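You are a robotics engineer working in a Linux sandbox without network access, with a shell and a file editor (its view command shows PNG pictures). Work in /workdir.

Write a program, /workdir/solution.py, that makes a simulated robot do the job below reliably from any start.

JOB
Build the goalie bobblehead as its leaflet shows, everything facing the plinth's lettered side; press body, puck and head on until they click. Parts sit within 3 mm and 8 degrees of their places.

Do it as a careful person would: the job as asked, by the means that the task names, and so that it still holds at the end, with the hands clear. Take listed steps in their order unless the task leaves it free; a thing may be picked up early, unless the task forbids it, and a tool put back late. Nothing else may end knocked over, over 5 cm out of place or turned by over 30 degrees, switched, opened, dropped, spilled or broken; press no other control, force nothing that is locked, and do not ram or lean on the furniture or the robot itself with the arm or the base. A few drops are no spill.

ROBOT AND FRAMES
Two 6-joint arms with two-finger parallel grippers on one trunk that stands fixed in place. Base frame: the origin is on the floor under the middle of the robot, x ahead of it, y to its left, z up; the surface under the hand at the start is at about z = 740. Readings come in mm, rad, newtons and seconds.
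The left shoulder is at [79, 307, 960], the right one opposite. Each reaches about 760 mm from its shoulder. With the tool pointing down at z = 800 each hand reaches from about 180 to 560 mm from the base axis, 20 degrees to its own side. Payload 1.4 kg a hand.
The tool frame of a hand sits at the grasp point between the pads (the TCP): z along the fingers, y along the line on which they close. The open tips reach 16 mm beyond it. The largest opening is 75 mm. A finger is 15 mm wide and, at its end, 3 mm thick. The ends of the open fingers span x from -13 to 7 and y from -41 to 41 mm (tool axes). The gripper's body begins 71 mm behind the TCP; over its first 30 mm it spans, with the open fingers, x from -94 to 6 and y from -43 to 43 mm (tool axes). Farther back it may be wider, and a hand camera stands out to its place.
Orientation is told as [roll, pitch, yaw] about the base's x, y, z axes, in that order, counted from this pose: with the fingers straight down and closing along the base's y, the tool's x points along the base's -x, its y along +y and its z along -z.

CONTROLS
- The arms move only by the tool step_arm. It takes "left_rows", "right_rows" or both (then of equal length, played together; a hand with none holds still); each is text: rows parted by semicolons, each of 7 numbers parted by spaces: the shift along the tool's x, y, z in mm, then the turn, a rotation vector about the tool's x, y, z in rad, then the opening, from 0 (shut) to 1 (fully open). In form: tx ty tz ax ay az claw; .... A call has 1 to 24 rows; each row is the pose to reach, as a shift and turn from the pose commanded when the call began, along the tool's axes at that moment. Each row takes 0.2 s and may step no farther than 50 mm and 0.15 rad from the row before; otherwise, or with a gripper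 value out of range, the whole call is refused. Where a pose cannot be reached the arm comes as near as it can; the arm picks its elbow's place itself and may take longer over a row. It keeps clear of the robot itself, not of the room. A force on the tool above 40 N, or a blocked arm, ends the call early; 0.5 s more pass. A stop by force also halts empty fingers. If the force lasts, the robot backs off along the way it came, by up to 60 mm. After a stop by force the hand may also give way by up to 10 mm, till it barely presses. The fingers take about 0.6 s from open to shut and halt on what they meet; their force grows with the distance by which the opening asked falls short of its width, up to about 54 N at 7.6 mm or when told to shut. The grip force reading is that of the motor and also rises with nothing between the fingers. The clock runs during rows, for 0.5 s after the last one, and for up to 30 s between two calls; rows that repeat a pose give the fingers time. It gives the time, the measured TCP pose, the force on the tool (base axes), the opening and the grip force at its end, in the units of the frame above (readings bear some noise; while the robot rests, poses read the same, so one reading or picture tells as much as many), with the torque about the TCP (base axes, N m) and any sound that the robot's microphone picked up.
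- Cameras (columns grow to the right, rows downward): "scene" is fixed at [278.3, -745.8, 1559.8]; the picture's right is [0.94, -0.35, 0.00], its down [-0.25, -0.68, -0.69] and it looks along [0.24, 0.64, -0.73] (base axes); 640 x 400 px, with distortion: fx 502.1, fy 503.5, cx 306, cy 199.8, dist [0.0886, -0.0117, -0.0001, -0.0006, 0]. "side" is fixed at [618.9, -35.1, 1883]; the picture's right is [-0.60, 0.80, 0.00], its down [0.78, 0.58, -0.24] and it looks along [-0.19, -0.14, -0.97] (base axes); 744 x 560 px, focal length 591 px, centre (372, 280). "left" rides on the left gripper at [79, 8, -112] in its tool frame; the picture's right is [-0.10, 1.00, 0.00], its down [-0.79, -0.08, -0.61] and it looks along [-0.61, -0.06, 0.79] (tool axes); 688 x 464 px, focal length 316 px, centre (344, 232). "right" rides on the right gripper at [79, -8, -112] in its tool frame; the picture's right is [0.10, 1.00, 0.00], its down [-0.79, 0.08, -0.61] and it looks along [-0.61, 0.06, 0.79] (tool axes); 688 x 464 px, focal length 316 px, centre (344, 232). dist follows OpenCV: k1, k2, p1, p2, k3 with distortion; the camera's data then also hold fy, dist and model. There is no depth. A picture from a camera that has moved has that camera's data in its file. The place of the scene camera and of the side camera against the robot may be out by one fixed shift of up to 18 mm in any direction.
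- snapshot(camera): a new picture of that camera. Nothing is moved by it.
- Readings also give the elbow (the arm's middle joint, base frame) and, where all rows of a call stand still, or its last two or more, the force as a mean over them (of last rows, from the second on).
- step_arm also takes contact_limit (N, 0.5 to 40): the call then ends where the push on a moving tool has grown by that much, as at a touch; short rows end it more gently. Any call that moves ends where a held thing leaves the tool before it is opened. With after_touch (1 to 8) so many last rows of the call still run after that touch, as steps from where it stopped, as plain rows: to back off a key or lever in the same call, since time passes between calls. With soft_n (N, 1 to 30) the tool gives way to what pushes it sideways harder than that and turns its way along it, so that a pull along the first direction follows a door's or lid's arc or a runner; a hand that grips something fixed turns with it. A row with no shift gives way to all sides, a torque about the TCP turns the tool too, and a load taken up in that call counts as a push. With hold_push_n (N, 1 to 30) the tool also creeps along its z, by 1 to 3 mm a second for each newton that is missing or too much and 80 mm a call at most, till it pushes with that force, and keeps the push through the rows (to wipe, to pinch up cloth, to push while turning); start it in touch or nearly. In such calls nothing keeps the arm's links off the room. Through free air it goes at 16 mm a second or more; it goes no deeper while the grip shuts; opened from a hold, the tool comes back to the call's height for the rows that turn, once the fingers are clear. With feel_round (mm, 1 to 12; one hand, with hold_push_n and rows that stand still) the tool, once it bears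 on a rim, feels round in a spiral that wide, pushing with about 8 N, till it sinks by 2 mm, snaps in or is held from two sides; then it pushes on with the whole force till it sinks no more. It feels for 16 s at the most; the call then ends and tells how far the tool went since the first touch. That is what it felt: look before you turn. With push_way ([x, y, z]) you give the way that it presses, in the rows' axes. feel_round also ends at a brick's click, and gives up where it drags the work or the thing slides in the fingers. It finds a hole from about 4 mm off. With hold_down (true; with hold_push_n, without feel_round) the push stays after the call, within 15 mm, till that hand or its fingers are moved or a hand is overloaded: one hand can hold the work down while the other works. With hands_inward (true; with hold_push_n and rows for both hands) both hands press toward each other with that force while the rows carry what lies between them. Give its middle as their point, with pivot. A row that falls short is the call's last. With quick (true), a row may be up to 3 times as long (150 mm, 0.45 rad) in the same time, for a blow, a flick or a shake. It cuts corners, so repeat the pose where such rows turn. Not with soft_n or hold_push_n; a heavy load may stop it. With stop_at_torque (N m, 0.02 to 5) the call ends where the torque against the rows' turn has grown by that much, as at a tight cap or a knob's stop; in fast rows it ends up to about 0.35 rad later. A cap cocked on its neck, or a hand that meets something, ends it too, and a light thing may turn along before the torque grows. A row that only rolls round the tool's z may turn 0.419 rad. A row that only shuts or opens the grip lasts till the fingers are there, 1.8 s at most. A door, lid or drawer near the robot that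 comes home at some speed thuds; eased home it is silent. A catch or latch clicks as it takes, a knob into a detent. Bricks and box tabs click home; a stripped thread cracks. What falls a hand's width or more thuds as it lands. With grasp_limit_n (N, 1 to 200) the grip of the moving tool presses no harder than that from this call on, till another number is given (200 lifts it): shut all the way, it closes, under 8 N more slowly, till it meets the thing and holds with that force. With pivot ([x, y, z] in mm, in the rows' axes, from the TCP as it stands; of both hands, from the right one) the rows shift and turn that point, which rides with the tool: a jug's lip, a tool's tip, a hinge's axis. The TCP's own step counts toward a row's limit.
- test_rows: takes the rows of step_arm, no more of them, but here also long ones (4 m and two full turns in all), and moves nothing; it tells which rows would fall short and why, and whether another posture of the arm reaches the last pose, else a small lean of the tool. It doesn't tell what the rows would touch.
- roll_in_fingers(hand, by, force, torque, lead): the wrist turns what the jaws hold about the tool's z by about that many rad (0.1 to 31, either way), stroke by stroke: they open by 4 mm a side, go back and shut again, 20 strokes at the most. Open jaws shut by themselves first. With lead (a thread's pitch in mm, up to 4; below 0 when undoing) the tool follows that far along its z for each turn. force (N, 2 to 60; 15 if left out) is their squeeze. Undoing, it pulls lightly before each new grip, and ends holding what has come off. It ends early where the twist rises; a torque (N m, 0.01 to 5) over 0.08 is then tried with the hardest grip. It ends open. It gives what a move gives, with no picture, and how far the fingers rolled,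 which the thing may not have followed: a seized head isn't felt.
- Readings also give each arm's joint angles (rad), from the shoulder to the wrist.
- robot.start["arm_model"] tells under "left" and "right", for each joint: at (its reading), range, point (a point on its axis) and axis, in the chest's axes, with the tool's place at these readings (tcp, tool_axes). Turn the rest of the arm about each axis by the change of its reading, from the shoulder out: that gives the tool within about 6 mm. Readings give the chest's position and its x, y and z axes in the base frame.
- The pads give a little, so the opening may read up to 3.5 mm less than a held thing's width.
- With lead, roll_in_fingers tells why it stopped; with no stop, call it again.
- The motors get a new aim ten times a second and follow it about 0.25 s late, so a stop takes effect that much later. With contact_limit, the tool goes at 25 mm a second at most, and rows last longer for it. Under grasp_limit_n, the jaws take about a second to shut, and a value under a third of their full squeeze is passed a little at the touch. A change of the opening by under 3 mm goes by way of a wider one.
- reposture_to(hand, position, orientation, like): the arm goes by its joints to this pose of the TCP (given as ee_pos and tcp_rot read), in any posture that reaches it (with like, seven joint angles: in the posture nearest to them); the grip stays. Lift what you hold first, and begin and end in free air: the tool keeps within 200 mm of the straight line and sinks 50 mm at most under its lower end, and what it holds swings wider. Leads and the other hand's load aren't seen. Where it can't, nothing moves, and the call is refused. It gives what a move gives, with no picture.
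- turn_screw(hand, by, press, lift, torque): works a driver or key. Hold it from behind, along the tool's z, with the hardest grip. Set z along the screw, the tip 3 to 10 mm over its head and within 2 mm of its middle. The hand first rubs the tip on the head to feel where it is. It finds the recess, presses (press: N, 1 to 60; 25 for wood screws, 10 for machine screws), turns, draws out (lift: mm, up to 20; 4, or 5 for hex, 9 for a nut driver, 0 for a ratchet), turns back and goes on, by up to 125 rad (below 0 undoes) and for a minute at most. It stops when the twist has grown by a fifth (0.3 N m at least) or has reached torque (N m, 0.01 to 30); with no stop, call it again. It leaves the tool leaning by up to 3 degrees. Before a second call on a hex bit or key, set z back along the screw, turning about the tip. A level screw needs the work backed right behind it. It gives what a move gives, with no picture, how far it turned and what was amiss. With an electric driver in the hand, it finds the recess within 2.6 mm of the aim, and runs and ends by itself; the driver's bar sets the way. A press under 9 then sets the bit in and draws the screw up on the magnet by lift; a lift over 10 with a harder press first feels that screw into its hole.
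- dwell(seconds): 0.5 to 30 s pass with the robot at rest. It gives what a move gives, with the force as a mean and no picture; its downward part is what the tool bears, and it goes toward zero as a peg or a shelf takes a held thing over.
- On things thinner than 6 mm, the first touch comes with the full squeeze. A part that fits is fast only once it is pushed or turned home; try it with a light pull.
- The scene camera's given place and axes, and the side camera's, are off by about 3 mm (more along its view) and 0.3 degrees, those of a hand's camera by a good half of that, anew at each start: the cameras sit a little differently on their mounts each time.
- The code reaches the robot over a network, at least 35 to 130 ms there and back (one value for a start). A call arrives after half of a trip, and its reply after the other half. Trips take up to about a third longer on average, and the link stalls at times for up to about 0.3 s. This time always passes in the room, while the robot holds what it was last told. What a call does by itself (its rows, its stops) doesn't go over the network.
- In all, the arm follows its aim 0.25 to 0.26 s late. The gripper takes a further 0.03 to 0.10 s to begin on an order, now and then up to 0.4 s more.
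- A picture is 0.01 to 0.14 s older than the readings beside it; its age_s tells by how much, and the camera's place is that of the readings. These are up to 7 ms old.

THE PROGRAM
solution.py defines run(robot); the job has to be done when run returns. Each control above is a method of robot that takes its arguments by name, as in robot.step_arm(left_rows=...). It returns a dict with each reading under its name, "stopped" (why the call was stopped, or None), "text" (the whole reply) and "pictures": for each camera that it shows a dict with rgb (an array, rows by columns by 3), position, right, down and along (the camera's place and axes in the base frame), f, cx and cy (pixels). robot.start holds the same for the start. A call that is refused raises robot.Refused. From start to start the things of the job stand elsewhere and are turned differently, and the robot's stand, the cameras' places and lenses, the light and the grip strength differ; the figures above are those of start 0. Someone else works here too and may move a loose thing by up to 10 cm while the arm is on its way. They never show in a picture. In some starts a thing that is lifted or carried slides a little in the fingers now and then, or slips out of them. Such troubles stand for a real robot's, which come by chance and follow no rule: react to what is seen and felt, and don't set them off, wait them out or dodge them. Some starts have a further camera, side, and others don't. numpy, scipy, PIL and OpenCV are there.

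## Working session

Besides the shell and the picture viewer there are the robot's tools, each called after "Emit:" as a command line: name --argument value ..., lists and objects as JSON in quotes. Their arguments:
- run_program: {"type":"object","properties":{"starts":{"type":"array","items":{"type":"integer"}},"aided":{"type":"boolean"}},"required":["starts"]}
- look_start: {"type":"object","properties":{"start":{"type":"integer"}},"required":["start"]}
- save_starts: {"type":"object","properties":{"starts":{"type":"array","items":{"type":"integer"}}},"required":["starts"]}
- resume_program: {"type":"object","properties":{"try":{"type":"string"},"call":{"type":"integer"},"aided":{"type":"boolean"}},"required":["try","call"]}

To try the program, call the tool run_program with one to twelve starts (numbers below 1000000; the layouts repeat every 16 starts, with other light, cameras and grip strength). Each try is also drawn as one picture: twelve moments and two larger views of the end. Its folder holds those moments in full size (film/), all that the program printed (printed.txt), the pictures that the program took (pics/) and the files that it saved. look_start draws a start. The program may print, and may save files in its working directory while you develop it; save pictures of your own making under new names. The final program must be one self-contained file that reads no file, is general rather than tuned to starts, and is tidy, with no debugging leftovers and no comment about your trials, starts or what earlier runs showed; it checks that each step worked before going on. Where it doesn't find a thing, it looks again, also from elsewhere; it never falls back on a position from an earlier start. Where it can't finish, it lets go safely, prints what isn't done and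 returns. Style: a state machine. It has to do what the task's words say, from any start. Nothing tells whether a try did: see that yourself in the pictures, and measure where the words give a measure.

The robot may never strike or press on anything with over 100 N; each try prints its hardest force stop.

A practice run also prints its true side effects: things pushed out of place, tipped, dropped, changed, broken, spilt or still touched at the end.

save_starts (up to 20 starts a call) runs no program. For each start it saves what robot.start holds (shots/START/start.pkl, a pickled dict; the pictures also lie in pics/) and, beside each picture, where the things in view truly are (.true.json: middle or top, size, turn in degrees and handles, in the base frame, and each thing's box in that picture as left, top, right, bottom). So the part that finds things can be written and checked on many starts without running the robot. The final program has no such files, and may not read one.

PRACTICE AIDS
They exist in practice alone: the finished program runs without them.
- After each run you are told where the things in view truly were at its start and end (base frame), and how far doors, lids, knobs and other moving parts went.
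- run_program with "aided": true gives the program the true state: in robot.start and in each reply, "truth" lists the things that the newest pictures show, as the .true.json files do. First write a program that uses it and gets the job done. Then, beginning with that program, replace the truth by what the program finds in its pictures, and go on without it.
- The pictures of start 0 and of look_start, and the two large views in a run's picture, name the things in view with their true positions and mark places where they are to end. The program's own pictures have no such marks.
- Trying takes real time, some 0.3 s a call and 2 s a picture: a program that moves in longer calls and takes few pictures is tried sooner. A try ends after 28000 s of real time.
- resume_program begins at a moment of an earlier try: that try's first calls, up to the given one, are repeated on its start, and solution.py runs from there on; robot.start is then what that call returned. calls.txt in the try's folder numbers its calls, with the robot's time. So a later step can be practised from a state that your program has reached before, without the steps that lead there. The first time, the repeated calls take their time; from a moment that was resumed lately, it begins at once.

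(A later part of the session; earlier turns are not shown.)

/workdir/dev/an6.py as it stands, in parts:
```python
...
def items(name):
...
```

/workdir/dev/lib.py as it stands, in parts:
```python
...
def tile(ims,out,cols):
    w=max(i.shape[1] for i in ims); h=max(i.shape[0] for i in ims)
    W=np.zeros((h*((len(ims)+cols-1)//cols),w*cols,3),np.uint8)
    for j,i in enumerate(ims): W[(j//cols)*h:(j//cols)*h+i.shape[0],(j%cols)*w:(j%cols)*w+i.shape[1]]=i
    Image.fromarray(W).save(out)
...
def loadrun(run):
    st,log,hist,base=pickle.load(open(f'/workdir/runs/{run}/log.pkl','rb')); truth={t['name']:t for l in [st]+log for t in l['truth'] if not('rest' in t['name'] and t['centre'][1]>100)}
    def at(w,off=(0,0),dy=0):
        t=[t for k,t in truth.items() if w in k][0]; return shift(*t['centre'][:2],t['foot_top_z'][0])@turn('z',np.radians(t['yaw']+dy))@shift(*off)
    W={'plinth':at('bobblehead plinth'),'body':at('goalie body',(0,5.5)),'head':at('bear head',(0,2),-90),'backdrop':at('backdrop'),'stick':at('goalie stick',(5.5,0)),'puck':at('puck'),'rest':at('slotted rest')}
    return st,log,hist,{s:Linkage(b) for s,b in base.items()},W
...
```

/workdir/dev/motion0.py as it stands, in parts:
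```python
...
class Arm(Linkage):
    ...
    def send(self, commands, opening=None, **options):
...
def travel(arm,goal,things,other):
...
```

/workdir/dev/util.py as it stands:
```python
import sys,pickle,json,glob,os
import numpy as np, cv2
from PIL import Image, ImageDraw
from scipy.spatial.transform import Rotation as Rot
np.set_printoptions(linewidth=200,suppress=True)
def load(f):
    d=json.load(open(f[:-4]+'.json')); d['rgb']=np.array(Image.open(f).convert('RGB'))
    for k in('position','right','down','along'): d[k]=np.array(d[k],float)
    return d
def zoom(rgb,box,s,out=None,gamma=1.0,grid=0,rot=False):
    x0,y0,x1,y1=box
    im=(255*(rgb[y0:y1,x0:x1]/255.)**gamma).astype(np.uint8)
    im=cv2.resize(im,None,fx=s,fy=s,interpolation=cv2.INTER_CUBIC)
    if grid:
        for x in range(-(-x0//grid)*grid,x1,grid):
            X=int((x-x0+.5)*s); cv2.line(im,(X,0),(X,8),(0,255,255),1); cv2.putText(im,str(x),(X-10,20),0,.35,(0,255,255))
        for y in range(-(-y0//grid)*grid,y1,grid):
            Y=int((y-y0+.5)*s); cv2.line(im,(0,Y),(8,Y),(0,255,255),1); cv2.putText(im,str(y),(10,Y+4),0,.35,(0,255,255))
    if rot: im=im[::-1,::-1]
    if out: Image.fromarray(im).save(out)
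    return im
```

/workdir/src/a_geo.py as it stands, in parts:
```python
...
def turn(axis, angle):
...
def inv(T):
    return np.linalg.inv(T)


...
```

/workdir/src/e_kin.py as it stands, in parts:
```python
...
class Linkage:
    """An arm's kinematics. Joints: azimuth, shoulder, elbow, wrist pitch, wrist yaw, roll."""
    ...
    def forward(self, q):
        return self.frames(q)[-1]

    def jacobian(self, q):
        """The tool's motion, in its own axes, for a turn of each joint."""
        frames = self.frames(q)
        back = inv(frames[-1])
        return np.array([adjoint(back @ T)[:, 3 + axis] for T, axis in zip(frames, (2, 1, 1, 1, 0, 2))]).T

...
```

```bash
cd /workdir; cat > dev/x2.py <<'E'
import pickle
def run(robot):
    arms={s:Arm(robot,s) for s in('left','right')}; oth={'left':arms['right'],'right':arms['left']}; log=[]; pics=[]
    park={s:np.array([sg*.6,-.35,1.9,1.2,0,0]) for s,sg in(('left',1),('right',-1))}
    for s,a in arms.items(): travel(a,park[s],[],oth[s])
    for s,sg in(('left',1),('right',-1)):
        a=arms[s]
        for az in(.45,-.1,-.65):
            travel(a,np.array([sg*az,-.3,1.72,1.48,0,0]),[],oth[s]); r=robot.snapshot(camera=s); pics.append(dict(cam=s,pic=r['pictures'][s],q=a.q,cmd=a.command,truth=r['truth']))
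        travel(a,park[s],[],oth[s])
    a=arms['right']
    for q in(np.array([-.9,.35,1.65,.7,.2,.3]),np.array([-.9,.85,.9,.5,-.2,-.3])):
        travel(a,q,[],arms['left'])
        def go(tag,*cs):
            a.send(list(cs)+[cs[-1]]*2); log.append((tag,a.command.copy(),a.q.copy(),a.reply['right_contact_force']))
        for sg in(1,-1):
            c=a.command; go('load',*[c+sg*.02*k for k in(1,2,3,4)])
            for d in(1,1,1,1,1,1,2,2,2,4,4): go('step',a.command+sg*d*.001)
            c=a.command
            for d in(0,0,1,2,-2,0): go('again',c-sg*.03,c-sg*.07,c-sg*.07,c-sg*.03,c-sg*.01+sg*d*.001,c+sg*d*.001)
    pickle.dump((dict(robot.start),log,pics),open('log.pkl','wb'))
E
cat src/a_geo.py src/e_kin.py dev/motion0.py dev/x2.py > solution.py; python3 -c "import solution"
```

```text
(no output)
```

Emit:
run_program --starts '[16,31]' --aided true

```text
start 16: the program ran to its end; ended at 159 s after 90 calls; force stops 0; side effects: none; picture: runs/008_start16/film.png
truly, at the start (base frame, mm): backdrop board middle [575.0, -441.0, 791.0], turned -92.0 degrees; goalie stick middle [578.0, -338.0, 787.0], turned -92.0 degrees; goalie body middle [479.0, 89.0, 786.0], turned 161.0 degrees; tiny puck middle [669.0, 80.0, 745.0], turned 38.0 degrees; polar bear head middle [464.0, -165.0, 772.0], turned 158.0 degrees; thumb nut middle [580.0, 350.0, 747.0], turned -90.0 degrees; blue battery middle [580.0, 288.0, 765.0], turned -90.0 degrees; neck spring middle [477.0, 84.0, 855.0], turned to -0.0 degrees (shut 0.0, open 10.0); slotted rest middle [576.0, -393.0, 748.0], turned -92.0 degrees; bobblehead plinth middle [605.0, -100.0, 752.0], turned -90.0 degrees; yellow button cap middle [580.0, 220.0, 749.0], turned -90.0 degrees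; goal light base middle [620.0, 537.0, 769.0], turned -90.0 degrees; thumb nut middle [645.0, 350.0, 747.0], turned -90.0 degrees; blue battery middle [645.0, 288.0, 765.0], turned -90.0 degrees; small cherry jar middle [65.0, -472.0, 773.0], turned 180.0 degrees
truly, at the end (base frame, mm): backdrop board middle [575.0, -441.0, 791.0], turned -92.0 degrees; goalie stick middle [578.0, -338.0, 787.0], turned -92.0 degrees; goalie body middle [479.0, 89.0, 786.0], turned 161.0 degrees; tiny puck middle [669.0, 80.0, 745.0], turned 38.0 degrees; polar bear head middle [464.0, -165.0, 772.0], turned 158.0 degrees; slotted rest middle [576.0, -393.0, 748.0], turned -92.0 degrees
truly, parts that move: neck spring turns from 0 (shut) to 10 (open) degrees: -0 at the start, -0 to -0 on the way, -0 at the end

start 31: the program ran to its end; ended at 158 s after 90 calls; force stops 0; side effects: none; picture: runs/008_start31/film.png
truly, at the start (base frame, mm): backdrop board middle [751.0, -23.0, 791.0], turned -45.0 degrees; goalie stick middle [678.0, 51.0, 787.0], turned -45.0 degrees; goalie body middle [363.0, 151.0, 786.0], turned 24.0 degrees; tiny puck middle [442.0, 127.0, 745.0], turned -152.0 degrees; polar bear head middle [519.0, 35.0, 772.0], turned -93.0 degrees; neck spring middle [361.0, 156.0, 855.0], turned to -0.0 degrees (shut 0.0, open 10.0); bobblehead plinth middle [499.0, 216.0, 752.0], turned -45.0 degrees; yellow button cap middle [255.0, 424.0, 749.0], turned -45.0 degrees; battery cover middle [325.0, 467.0, 758.0], turned -45.0 degrees; blue battery middle [207.0, 472.0, 765.0], turned -45.0 degrees; small cherry jar middle [380.0, -429.0, 773.0], turned -135.0 degrees; blue battery middle [253.0, 518.0, 765.0], turned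 -45.0 degrees; thumb nut middle [163.0, 516.0, 747.0], turned -45.0 degrees
truly, at the end (base frame, mm): backdrop board middle [751.0, -23.0, 791.0], turned -45.0 degrees; goalie stick middle [678.0, 51.0, 787.0], turned -45.0 degrees; goalie body middle [363.0, 151.0, 786.0], turned 24.0 degrees; tiny puck middle [442.0, 127.0, 745.0], turned -152.0 degrees; polar bear head middle [519.0, 35.0, 772.0], turned -93.0 degrees; label feeder middle [564.0, -685.0, 777.0], turned -135.0 degrees; chilling stone box middle [464.0, -585.0, 758.0], turned -135.0 degrees; small juice box middle [373.0, -564.0, 782.0], turned -135.0 degrees; blue battery middle [207.0, 472.0, 765.0], turned -45.0 degrees; blue battery middle [253.0, 518.0, 765.0], turned -45.0 degrees; battery cover middle [325.0, 467.0, 758.0], turned -45.0 degrees; yellow button cap middle [255.0, 424.0, 749.0], turned -45.0 degrees; thumb nut middle [163.0, 516.0, 747.0], turned -45.0 degrees; thumb nut middle [209.0, 562.0, 747.0], turned -45.0 degrees; small sage tin middle [443.0, -493.0, 768.0], turned -135.0 degrees; mini ginger ale can middle [309.0, -500.0, 784.0], turned -135.0 degrees
truly, parts that move: neck spring turns from 0 (shut) to 10 (open) degrees: -0 at the start, -0 to -0 on the way, -0 at the end
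```

```bash
cd /workdir; cat > /tmp/a.py <<'E'
exec(open('/workdir/dev/lib.py').read())
np.set_printoptions(precision=1,linewidth=220)
ims=[]
for run in('008_start16','008_start31'):
    st,log,pics=pickle.load(open(f'runs/{run}/log.pkl','rb'))
    ims+=[cv2.resize(p['pic']['rgb'][::-1,::-1].copy(),None,fx=.75,fy=.75,interpolation=cv2.INTER_AREA) for p in pics]
    for k in range(0,len(log),18):
        blk=log[k:k+18]; q0=blk[0][2]; sg=np.sign(blk[1][1][0]-blk[0][1][0])
        print(run,k,'lag',sg*(blk[0][1]-q0)*1000)
        if run[-2:]=='16' or k==36:
          for j in range(6): print('  j%d steps'%j,np.array([sg*(b[2]-q0)[j]*1000 for b in blk[1:12]]),'again lag',np.array([sg*(b[1]-b[2])[j]*1000 for b in blk[12:]]))
tile(ims,'/tmp/o.png',3)
E
python3 /tmp/a.py
```

```text
008_start16 0 lag [ 4.6 26.1  2.3 19.2 14.9 15.2]
  j0 steps [ 0.2 -0.2  0.4  0.9  2.5  3.4  7.2  7.7  9.5 12.8 17.6] again lag [ 6.3  7.1  6.9  9.4 10.7  4.9]
  j1 steps [ 0.5  2.   3.9 10.4  9.9  9.9 12.1 12.6 17.6 21.1 21.9] again lag [17.6 19.4 21.4 20.8 22.5 19.3]
  j2 steps [-0.2 -2.2 -2.  -2.8 -0.6  0.2  0.5  8.3  7.7  9.6 13.8] again lag [14.2 11.2 15.2  8.4  7.2 15.7]
  j3 steps [ 2.5  4.5  4.3  5.6  5.2  4.6 11.8 10.1 12.3 15.3 17.8] again lag [16.8 21.  12.  18.7 22.  13.7]
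  j4 steps [ 0.1 -1.   0.6  1.3  3.5  3.7  7.8  9.2 10.  15.  20.4] again lag [17.8 19.1 20.9 15.9 20.7 14.6]
  j5 steps [ 3.4  2.2  3.1  4.5  6.3  7.3  9.6 12.8 17.4 21.1 25.1] again lag [12.9 14.1 16.2 16.8 18.5  9.3]
008_start16 18 lag [ 7.8 27.3 14.2 16.4 16.7 16.8]
  j0 steps [-0.2  0.2  1.7  1.9  1.9  6.3  8.1 10.6 11.4 11.9 19.7] again lag [ 8.1  6.3 10.7  9.4  9.7  6.7]
  j1 steps [ 0.4  0.5  1.7  1.6  1.9  2.7  2.6  2.9  8.6  9.2 12.6] again lag [29.2 25.  31.5 31.8 32.2 28.2]
  j2 steps [-0.2  0.9  1.1  1.7  2.6  2.3 10.4 12.3 12.7 15.3 18.6] again lag [16.1 26.5 15.3  9.6 16.2 21.8]
  j3 steps [ 1.6  1.1  6.1  5.6  5.9  8.2  9.7  8.3 10.  10.9 15.4] again lag [20.5  8.  19.4 21.8 15.7 12.3]
  j4 steps [-0.8  0.   5.4  5.5  4.1 11.1 12.8 18.  15.9 17.7 26.9] again lag [14.7 12.2 16.5 16.4 18.1 14. ]
  j5 steps [ 0.   2.4  4.   4.1  2.5 13.7 16.8 17.5 17.4 20.4 24.8] again lag [13.2 11.4 18.  16.  15.2 13.2]
008_start16 36 lag [ 3.7 16.4 27.9  6.8 14.2 16.5]
  j0 steps [ 0.1  0.8  0.9  1.3  3.3  3.8  3.7  5.   7.3 14.1 13.6] again lag [7.1 7.1 3.9 3.5 5.8 4.8]
  j1 steps [ 0.9 -0.1  1.8  1.4  2.3  4.1  2.5  2.4  5.6  7.   8.5] again lag [24.9 20.4 26.3 19.8 16.2 21.5]
  j2 steps [11.  20.2 17.3 19.1 22.7 19.6 24.6 25.6 24.7 24.8 36.7] again lag [ 3.1 27.9 14.  28.9 30.4 12.2]
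  j3 steps [-1.4 -2.5  0.7 -0.8 -1.7  1.4  6.7  5.6  7.1  9.2 10.9] again lag [15.6 15.9 16.1  3.2  3.4 12.2]
  j4 steps [ 1.6  3.4  3.   3.2 10.2 11.6 10.2 11.1 13.7 22.2 20.4] again lag [14.2 13.8 12.2 14.5 12.9 12.2]
  j5 steps [ 4.6  6.7  6.4  6.7  8.2  8.9  7.9  9.  11.6 20.  20.9] again lag [17.8 10.2 13.  16.5 17.2 11.6]
008_start16 54 lag [ 5.6 34.5 10.5 22.7 19.4 17.2]
  j0 steps [ 0.4  0.2  1.2  1.1  2.5  1.8  6.5  8.1  7.9 11.  16.1] again lag [6.6 6.4 5.4 6.8 9.2 7.6]
  j1 steps [0.1 1.1 1.9 2.6 1.4 2.4 2.3 0.7 1.9 3.1 6.6] again lag [54.1 46.  43.9 52.6 35.3 38.9]
  j2 steps [ 1.4  1.3  7.8  7.4 21.6 20.2 21.  25.3 24.1 24.4 24.1] again lag [-10.2  10.9 -22.1 -14.6  28.7  -2.9]
  j3 steps [-0.8 -0.8  0.3  0.9  0.2  1.4  9.  11.8 12.5 12.2 12.8] again lag [33.7 25.3 46.7 44.3 17.4 36.5]
  j4 steps [ 1.9  0.2  5.7  6.  13.4 10.2 15.9 17.5 15.5 16.1 22.3] again lag [14.3 10.6 11.3 19.8 14.3 16.4]
  j5 steps [ 1.5  5.4  7.9  7.6 10.4  9.1 10.4 15.3 15.  16.8 26.5] again lag [12.4 12.9 12.6 13.4 13.7 12.6]
008_start31 0 lag [ 9.6 20.7  2.4 16.7 14.7 14.1]
008_start31 18 lag [ 1.7 28.   9.8 17.   8.4  6.6]
008_start31 36 lag [ 1.4 27.5  9.3 14.6  7.5 11.4]
  j0 steps [ 0.1  0.5  0.5  0.9  1.   1.2  3.3  5.2  7.9 13.4 13.6] again lag [ 4.   0.3  2.1  4.7  5.8 -2.6]
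  j1 steps [ 1.4  2.9  3.1  3.  10.5  9.8  8.8  8.4 10.3 14.3 14. ] again lag [25.9 28.6 26.6 29.4 15.2 23.5]
  j2 steps [-2.2  0.8  2.   2.8  3.9  6.1 12.7 21.2 18.5 24.4 26. ] again lag [24.4 -7.  19.9 13.6 30.9 24.8]
  j3 steps [ 3.9  5.5  4.   5.2 16.3 14.8 13.9 13.  15.8 17.3 17.9] again lag [ 5.4 26.8  6.1 12.7  9.  11.4]
  j4 steps [ 0.8  1.9  1.9  2.6  4.3  4.4  6.3  8.1  9.  15.5 16.1] again lag [ 9.8  9.5 10.4 11.2  9.2  5.5]
  j5 steps [ 1.7  2.2  2.2  2.1  2.8  3.   2.9  7.6  7.8 15.5 15.3] again lag [10.4  9.5 12.5 13.2 16.7  8.4]
008_start31 54 lag [  5.7  50.6 -15.4  33.9  14.8  18.2]
```

View /tmp/o.png

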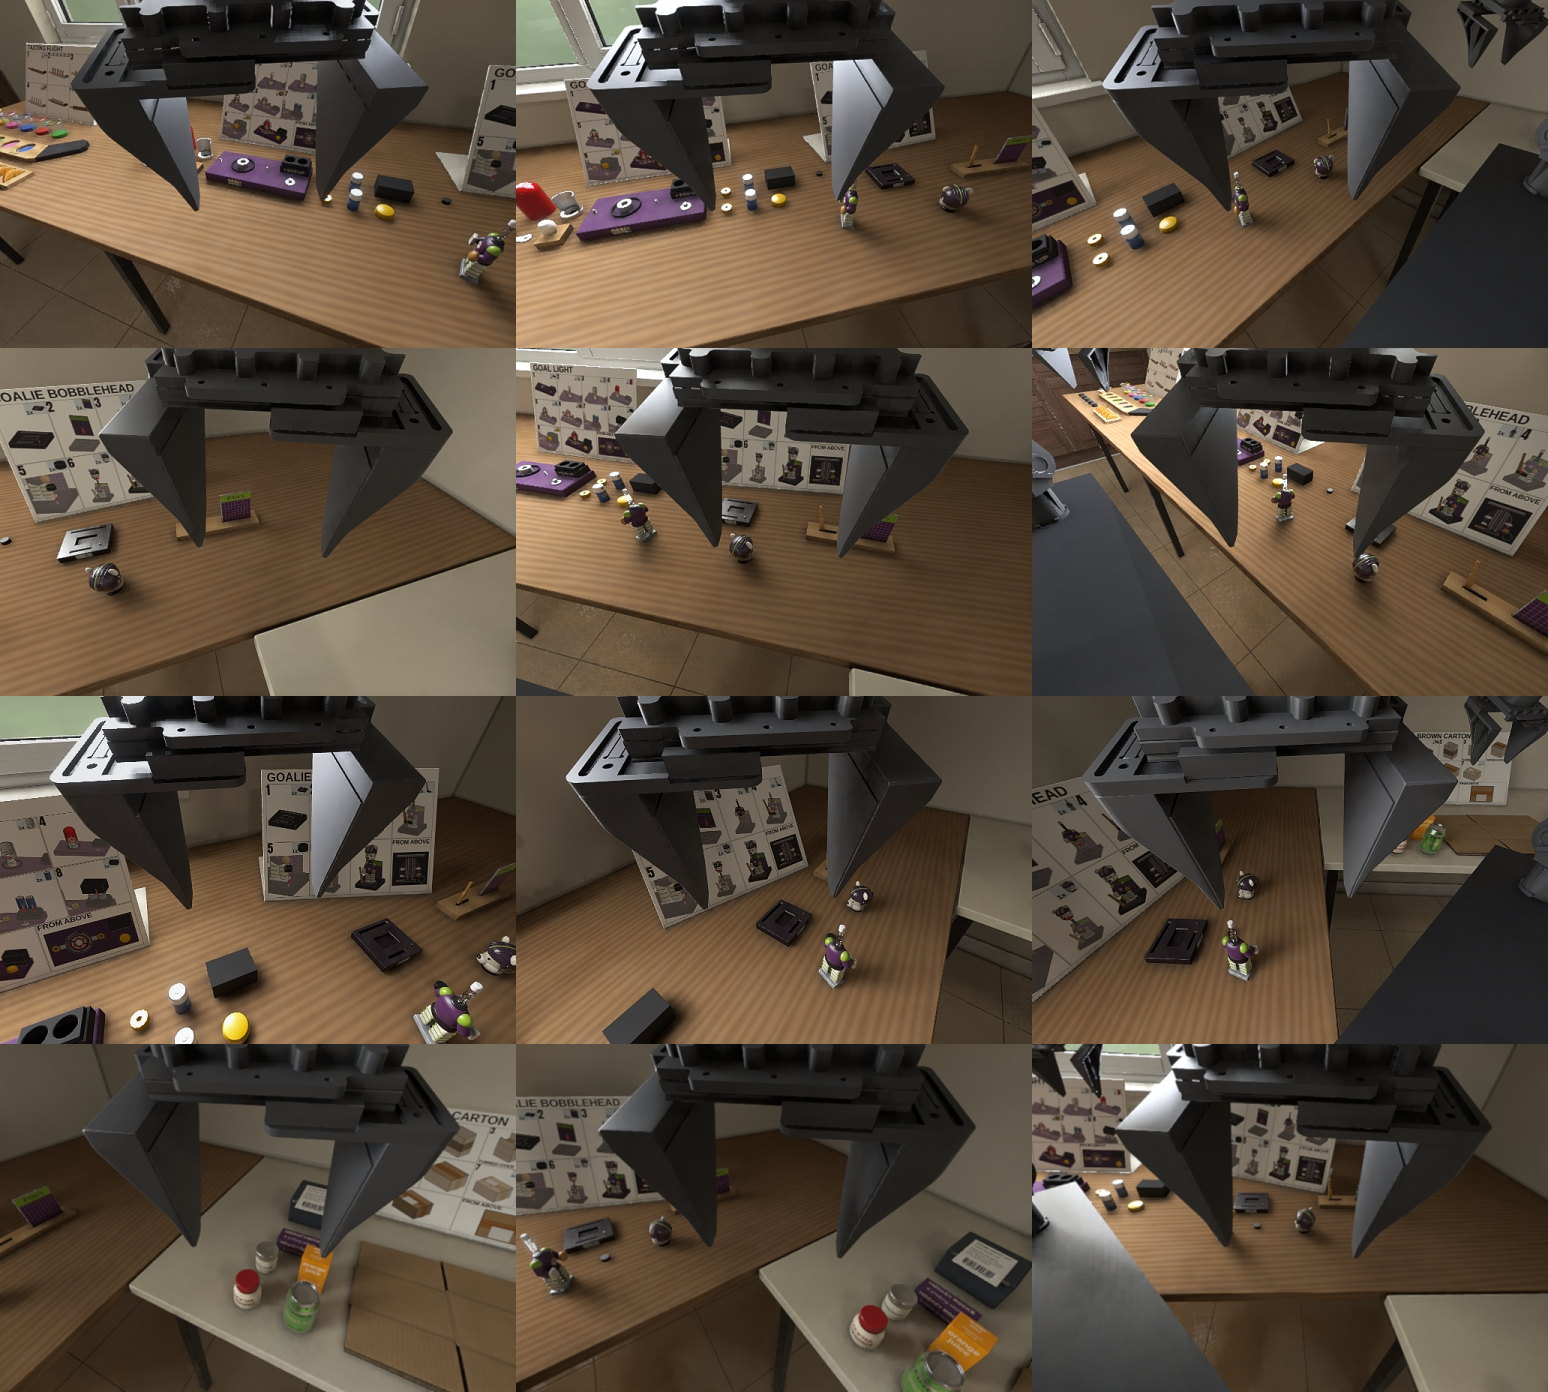

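```bash
cd /workdir; cat > /tmp/a.py <<'E'
exec(open('/workdir/dev/lib.py').read())
np.set_printoptions(precision=1,linewidth=220)
L=Linkage([60,-300,960])
for run in('008_start16','008_start31'):
    st,log,pics=pickle.load(open(f'runs/{run}/log.pkl','rb'))
    for k in range(0,len(log),18):
        blk=log[k:k+18]; E=[]
        for b in blk:
            C,T=L.forward(b[1]),L.forward(b[2]); R=turn('z',-b[1][0])[:3,:3]; E.append(np.r_[R@(T[:3,3]-C[:3,3]),1000*R@Rotation.from_matrix(T[:3,:3]@C[:3,:3].T).as_rotvec()])
        E=np.array(E); print(run,k,'steps sd',E[:12].std(0),'again sd',E[12:].std(0),'mean',E[12:].mean(0))
        if k==54 and run[-2:]=='16': print(E.T)
E
python3 /tmp/a.py; sed -n 60,66p runs/008_start16/calls.txt | cut -c1-400
```

```text
008_start16 0 steps sd [0.8 0.3 0.7 1.  2.4 2.5] again sd [0.5 0.7 0.6 2.  1.5 1.7] mean [  9.8  -0.4   9.4  15.4 -45.1   9.3]
008_start16 18 steps sd [0.6 0.5 1.3 2.2 4.7 3.6] again sd [0.6 0.5 0.6 1.3 2.  1.1] mean [-10.1   1.6 -18.   -8.6  60.2 -10.6]
008_start16 36 steps sd [1.2 1.1 2.3 1.7 5.7 2.2] again sd [1.8 0.8 2.3 1.5 6.6 2.9] mean [  9.7  -1.6  20.5   2.4 -53.7  14. ]
008_start16 54 steps sd [1.4 1.1 3.2 2.  7.2 3.7] again sd [1.4 0.7 4.1 1.9 5.3 2.3] mean [ -7.    2.5 -32.4  -0.2  80.1 -12.2]
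[[ -8.   -8.3  -8.6  -7.4  -7.7  -5.5  -5.9  -5.   -4.4  -5.2  -6.7  -7.8  -5.5  -7.8  -5.5  -6.5  -9.6  -7. ]
 [  1.    1.5   1.7   2.4   3.    3.7   4.2   3.2   3.3   4.1   4.2   3.6   2.3   2.8   2.1   1.6   3.9   2.5]
 [-28.5 -29.2 -29.7 -27.7 -28.5 -24.9 -25.9 -26.8 -28.  -30.1 -34.1 -36.7 -34.4 -36.6 -25.3 -33.4 -36.  -28.5]
 [ -1.5  -1.2  -5.1  -2.9  -2.5   0.8  -0.4   2.8   0.5  -0.6  -1.2  -3.7  -0.5   2.3   1.9  -3.2   0.2  -1.7]
 [ 70.8  73.1  74.6  68.9  71.2  61.7  64.3  62.3  62.1  67.9  79.3  86.4  80.2  84.9  71.1  85.1  84.2  75.1]
 [-20.1 -18.5 -17.2 -13.  -13.4  -7.8 -10.7 -11.1  -9.1 -11.4 -14.4 -10.3 -12.2  -9.9 -11.2 -16.8 -10.5 -12.9]]
008_start31 0 steps sd [1.3 0.5 1.1 2.5 4.3 2.1] again sd [1.2 1.  1.3 1.7 4.  1.1] mean [  8.6   0.3   9.1  12.9 -41.1   9.2]
008_start31 18 steps sd [0.9 0.7 1.1 1.3 2.6 0.9] again sd [1.2 0.7 1.3 1.5 4.8 1.5] mean [ -9.4   1.2 -16.2  -7.4  57.6  -7.4]
008_start31 36 steps sd [1.1 1.  1.9 0.6 6.  0.9] again sd [1.4 1.6 2.5 1.6 3.4 1.2] mean [  9.7  -0.4  21.9   0.6 -56.   12.5]
008_start31 54 steps sd [1.3 0.5 2.7 0.7 8.8 2.7] again sd [1.5 0.9 2.3 0.8 5.5 1.1] mean [ -5.7   1.6 -33.    1.1  77.  -14. ]
60 103.9 s step_arm
61 105.2 s step_arm
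62 106.4 s step_arm
63 107.7 s step_arm
64 108.9 s step_arm
65 110.1 s step_arm
66 111.4 s step_arm
```

```bash
cd /workdir; cat > /tmp/a.py <<'E'
exec(open('/workdir/dev/lib.py').read())
L=Linkage([60,-300,960])
sets={}
for run in('008_start16','008_start31'):
    st,log,pics=pickle.load(open(f'runs/{run}/log.pkl','rb')); sets[run]=[(b[1],b[2],b[3]) for b in log]
for run in('007_start23','007_start30','007_start21'):
    st,log,hist,LL,W=loadrun(run); sets[run]=[(h[1][-1],h[2],h[3]) for h in hist['right'] if np.allclose(h[1][-1],h[1][-2:][0]) and len(h[1])>1]
for run,rows in sets.items():
    A=[];y=[]
    for c,q,F in rows:
        J=L.jacobian(q)*np.array([.001]*3+[1]*3)[:,None]; M=L.forward(q)[:3,:3]@inv(J.T)[:3]; A.append(M*(c-q)); y.append(F)
    A=np.vstack(A); y=np.concatenate(y); w=np.ones(len(y))
    for _ in range(8): x=np.linalg.lstsq(A*w[:,None],y*w,rcond=None)[0]; r=y-A@x; w=1/np.sqrt(1+(r/.5)**2)
    print(run,len(rows),x,'res',r.reshape(-1,3).std(0),np.median(np.abs(r.reshape(-1,3)),0),'F',y.reshape(-1,3).std(0))
E
python3 /tmp/a.py
```

```text
008_start16 72 [ -3.24 -11.13  -4.11  18.13  20.23 -32.12] res [1.19 1.24 0.68] [0.39 0.62 0.5 ] F [1.43 1.27 1.7 ]
008_start31 72 [-20.09 -13.77  -4.56  16.31  54.91 -32.25] res [1.07 1.27 0.67] [0.6  0.76 0.51] F [1.73 1.7  1.54]
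007_start23 45 [-22.2  -25.08 -25.91  -3.27  -3.02  -2.71] res [0.95 1.04 0.5 ] [0.45 0.34 0.3 ] F [2.73 2.39 1.41]
007_start30 51 [-24.97 -26.57 -10.94  -8.85 -11.65  -0.59] res [1.95 1.25 0.91] [1.03 0.57 0.48] F [4.03 2.6  1.64]
007_start21 46 [-19.06 -25.81 -23.41  -1.88  -0.3   -0.27] res [0.89 0.69 0.64] [0.51 0.37 0.35] F [3.58 2.   1.65]
```

```bash
cd /workdir; cat dev/an2.py dev/an3.py | cut -c1-260; for r in 003_start7 004_start7 002_start7; do echo $r; ls runs/$r; head -c 2500 runs/$r/printed.txt; done
```

```text
import sys; sys.path.insert(0,'dev')
from util import *
p=load('runs/003_start7/pics/010_right.png')
z=np.array([(106,125),(1391,312),(1100,1218),(100,1104)])/7.+[255,70]-.5
P=np.array([(48,-43,0),(-48,-43,0),(-48,43,0),(48,43,0)],float)
for c in (0,-.5):
  K=np.array([[p['f'],0,p['cx']+c],[0,p['f'],p['cy']+c],[0,0,1]])
  ok,rv,tv=cv2.solvePnP(P,z,K,None)
  print(cv2.projectPoints(P,rv,tv,K,None)[0][:,0]-z)
  R=cv2.Rodrigues(rv)[0]; cam=(-R.T@tv).ravel(); print(cam)
  Rp=Rot.from_euler('z',-90,degrees=True).as_matrix()
  Rc=np.array([p['right'],p['down'],p['along']]).T
  print(Rp@cam+[405,-100,0],p['position'],np.degrees(Rot.from_matrix(Rp@R.T@Rc.T).as_rotvec()))
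s=14
xs,ys=np.meshgrid(np.arange(-52*s,52*s)/s,np.arange(47*s,-47*s,-1)/s)
uv=cv2.projectPoints(np.c_[xs.ravel(),ys.ravel(),0*xs.ravel()],rv,tv,K,None)[0].reshape(*xs.shape,2).astype(np.float32)
im=cv2.remap((255*(p['rgb']/255.)**.55).astype(np.uint8),uv[...,0],uv[...,1],cv2.INTER_CUBIC)
for x in range(-50,51,5):
  for y in range(-45,46,5):
    cv2.circle(im,((x+52)*s,(47-y)*s),1,(0,255,255),-1)
    if y==45: cv2.putText(im,str(x),((x+52)*s-8,15),0,.4,(0,255,255))
    if x==-50: cv2.putText(im,str(y),(0,(47-y)*s),0,.4,(0,255,255))
Image.fromarray(im).save('/tmp/a.png')
for h in (14,16,18,20): print(h,(cv2.projectPoints(np.array([[-48,-43,-h]],float),rv,tv,K,None)[0].ravel()+.5-[255,70])*7)
from fitdev import *; import base
start,log=pickle.load(open('/workdir/runs/004_start7/log.pkl','rb')); K=base.Kin(start,'right')
S=Shape(plinth(PLINTH)); W=pose((405,-100,740),turn('z',-90)); items=[]; C=None
for e in log:
    if e['pic'] is None: continue
    v=View(e['pic']); T=inv(v.T)@W
    T=refine(v,S,coarse(v,S,T,30) if C is None else C@T); C=T@inv(inv(v.T)@W); items.append(dict(v=v,T=T,e=e))
par=bundle(plinth,PLINTH,items[::3],[k for k in PLINTH if k not in('px','py','rz')],sigs=(1.5,1,1,1))
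S=Shape(plinth(par))
for it in items:
    e=it['e']; T=refine(it['v'],S,it['T'],(1.5,1,1)); r=e['r']; Tt=pose(r['right_ee_pos'],base.rpy(*r['right_tcp_rot'])); Tc=inv(Tt)@it['v'].T
    true=W@inv(T)@inv(Tc); q=K.ik(Tt[:3,3],Tt[:3,:3],e['qc']); qt=K.ik(true[:3,3],true[:3,:3],q)
    print(e['tag'],((q-log[0]['qc'])*1000).round(0),'dq',((qt-q)*1000).round(0),(true[:3,3]-Tt[:3,3]).round(1),np.degrees(untwist(true@inv(Tt))[3:]).round(2),Tc[:3,3].round(1))
tile([draw(items[0]['v'],S,items[0]['T'],6)],'/tmp/a.png',1)
003_start7
calls.txt
film
film.png
log.pkl
pics
printed.txt
solution.py
['stopped', 'text', 'time', 'left_ee_pos', 'left_tcp_rot', 'left_contact_force', 'left_moment', 'left_width', 'left_grip_force', 'left_joint angles', 'left_elbow', 'right_ee_pos', 'right_tcp_rot', 'right_contact_force', 'right_moment', 'right_width', 'right_grip_force', 'right_joint angles', 'right_elbow', 'chest position', 'chest axes', 'truth', 'pictures', 'arm_model'] ['Refused', 'start']
[{"name": "backdrop board", "centre": [307.0, -394.0, 791.0], "size": [72.0, 4.0, 90.0], "yaw": -123.0, "tilt": 0, "foot_top_z": [746.0, 836.0]}, {"name": "goalie stick", "centre": [364.0, -307.0, 787.0], "size": [51.0, 4.0, 80.0], "yaw": -123.0, "tilt": 0, "foot_top_z": [747.0, 827.0]}, {"name": "goalie body", "centre": [460.0, -253.0, 786.0], "size": [64.0, 35.0, 93.0], "yaw": 105.0, "tilt": 0, "foot_top_z": [740.0, 833.0]}, {"name": "tiny puck", "centre": [414.0, 28.0, 745.0], "size": [18.0, 18.0, 10.0], "yaw": -165.0, "tilt": 0, "foot_top_z": [740.0, 750.0]}, {"name": "polar bear head", "centre": [236.0, -170.0, 772.0], "size": [53.0, 56.0, 64.0], "yaw": 12.0, "tilt": 0, "foot_top_z": [740.0, 804.0]}, {"name": "slotted rest", "centre": [333.0, -354.0, 748.0], "size": [200.0, 50.0, 16.0], "yaw": -123.0,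 "tilt": 0, "foot_top_z": [740.0, 756.0]}, {"name": "neck spring", "centre": [454.0, -254.0, 855.0], "moves": "turns", "axis": [-0.26, 0.97, 0.0], "pivot": [454.0, -254.0, 876.0], "now": -0.0, "shut_open": [0.0, 10.0]}, {"name": "bobblehead plinth", "centre": [405.0, -100.0, 752.0], "size": [96.0, 86.0, 24.0], "yaw": -90.0, "tilt": 0, "foot_top_z": [740.0, 764.0]}, {"name": "yellow button cap", "centre": [380.0, 220.0, 749.0], "size": [40.0, 40.0, 18.0], "yaw": -90.0, "tilt": 0, "foot_top_z": [740.0, 758.0]}, {"name": "battery cover", "centre": [460.0, 200.0, 758.0], "size": [77.0, 47.0, 37.0], "yaw": -90.0, "tilt": 0, "foot_top_z": [740.0, 777.0]}, {"name": "goalie bobblehead leaflet", "centre": [636.0, -56.0, 873.0], "size": [420.0, 193.0, 265.0], "yaw": -90.0, "tilt": 0, "foot_top_z": [740.0, 1005.0]}, {"name": "blue battery", "centre": [380.0, 288.0, 765.0], "size": [26.0, 26.0, 50.0], "yaw": -90.0, "tilt": 0, "foot_top_z": [740.0, 790.0]}, {"name": "blue battery", "centre": [445.0, 288.0, 765.0], "size": [26.0, 26.0, 50.0], "yaw": -90.0, "tilt": 0, "foot_top_z": [740.0, 790.0]}]
t 2.4 cmd [300. 300. 980.] [-0.012 -0.012 -0.019] err [ 2.9  0.2 -3. ] [0.9 0.3 2.4] F [2.8, -0.8, 1.0] w 75.2 None []
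time: 2.4
left_ee_pos: [302.9, 300.2, 977.0]
left_tcp_rot: [0.003, -004_start7
calls.txt
film
film.png
log.pkl
pics
printed.txt
solution.py
t 2.4 cmd [300. 300. 980.] [-0.012 -0.012 -0.019] err [ 3.7  0.7 -2.4] [0.9 0.1 2.4] F [2.8, -0.7, 1.0] w 75.2 None []
t 4.5 cmd [ 400. -100.  950.] [-0.014  0.002  0.019] err [3.6 0.5 1.6] [ 1.1 -1.7  1.3] F [-4.0, -2.7, -2.9] w 75.0 None []
t 5.5 cmd [ 410. -100.  880.] [ 0. -0. -0.] err [-5.9 -0.8  9.8] [-0.6  0.4  1.4] F [-0.7, -0.7, -0.7] w 75.0 None []
t 6.2 cmd [408.5 -97.4 880. ] [ 0.    -0.     0.007] err [ 2.  -0.1  8.2] [ 0.2 -1.1  0.7] F [0.3, -0.1, 1.4] w 75.0 None []
t 7.0 cmd [407.  -94.8 880. ] [ 0.    -0.     0.015] err [ 2.7 -1.   8.1] [ 0.1 -1.   0.3] F [-1.5, -0.5, 1.0] w 75.0 None []
t 7.7 cmd [405.4 -92.2 880. ] [ 0.    -0.     0.022] err [ 3.5 -2.9  8.3] [ 0.1 -1.   0. ] F [-0.8, -1.0, -0.4] w 75.0 None []
t 8.5 cmd [403.8 -89.6 880. ] [ 0.   -0.    0.03] err [ 3.4 -2.   8.2] [ 0.1 -1.   0.1] F [-1.2, -0.7, 1.0] w 75.0 None []
t 9.3 cmd [404.6 -90.9 880. ] [ 0.    -0.     0.026] err [ 2.5 -0.6  8.1] [ 0.1 -1.   0.4] F [-1.1, -1.0, 1.2] w 75.0 None []
t 10.1 cmd [405.4 -92.2 880. ] [ 0.    -0.     0.022] err [2.1 0.1 8.1] [ 0.1 -1.   0.5] F [-0.9, -0.5, -0.2] w 75.0 None []
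t 10.8 cmd [406.2 -93.5 880. ] [ 0.    -0.     0.019] err [1.4 0.8 7.8] [ 0.1 -1.   0.6] F [-0.6, -0.1, 2.1] w 75.0 None []
t 11.6 cmd [407.  -94.8 880. ] [ 0.    -0.     0.015] err [1.  1.  7.8] [ 0.1 -1.   0.6] F [-2.0, -0.6, 0.8] w 75.0 None []
t 12.4 cmd [407.7 -96.1 880. ] [ 0.    -0.     0.011] err [0.3 2.1 7.8] [ 0.1 -0.9  0.8] F [-1.8, -0.5, 1.1] w 75.0 None []
t 13.1 cmd [408.5 -97.4 880. ] [ 0.    -0.     0.007] err [-0.3  3.1  7.7] [ 0.1 -0.9  1.1] F [-1.5, -0.9, 1.5] w 75.0 None []
t 13.9 cmd [409.2 -98.7 880. ] [ 0.    -0.     0.004] err [0.3 2.2 7. ] [ 0.1 -0.9  0.9] F [1.2, 0.6, 2.5] w 75.0 None []
t 14.6 cmd [ 410. -100.  880.] [ 0. -0. -0.] err [-0.2  2.6  6.8] [ 0.1 -0.9  0.9] F [-1.9, -0.7, 0.7] w 75.0 None []
t 15.4 cmd [ 410.7 -101.3  880. ] [ 0.    -0.    -0.004] err [0.1 2.4 6.8] [ 0.1 -0.9  0.9] F [-0.7, 0.2, 0.9] w 75.0 None []
t 16.2 cmd [ 411.5 -102.6  880. ] [ 0.    -0.    -0.008] err [-0.4  2.2  6.2] [ 0.1 -0.9  0.9] F [0.6, -0.4, 1.4] w 75.0 None []
t 16.9 cmd [ 412.2 -104.   880. ] [ 0.    -0.    -0.011] err [-0.5  2.6  6.4] [ 0.1 -0.8  0.9] F [0.2, 0.6, 1.7] w 75.0 None []
t 17.7 cmd [ 413.  -105.3  880. ] [ 0.    -0.    -0.015] err [-0.5  2.2  6.1] [ 0.1 -0.8  1. ] F [-0.3, 0.6, 1.2] w 75.0 None []
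t 18.5 cmd [ 413.7 -106.6  880. ] [ 0.    -0.    -0.019] err [-0.9  2.6  6.2] [ 0.1 -0.8  1. ] F [-0.1, 0.4, 1.3] w 75.0 None []
t 19.2 002_start7
picshead: cannot open 'runs/002_start7/printed.txt' for reading: No such file or directory
```

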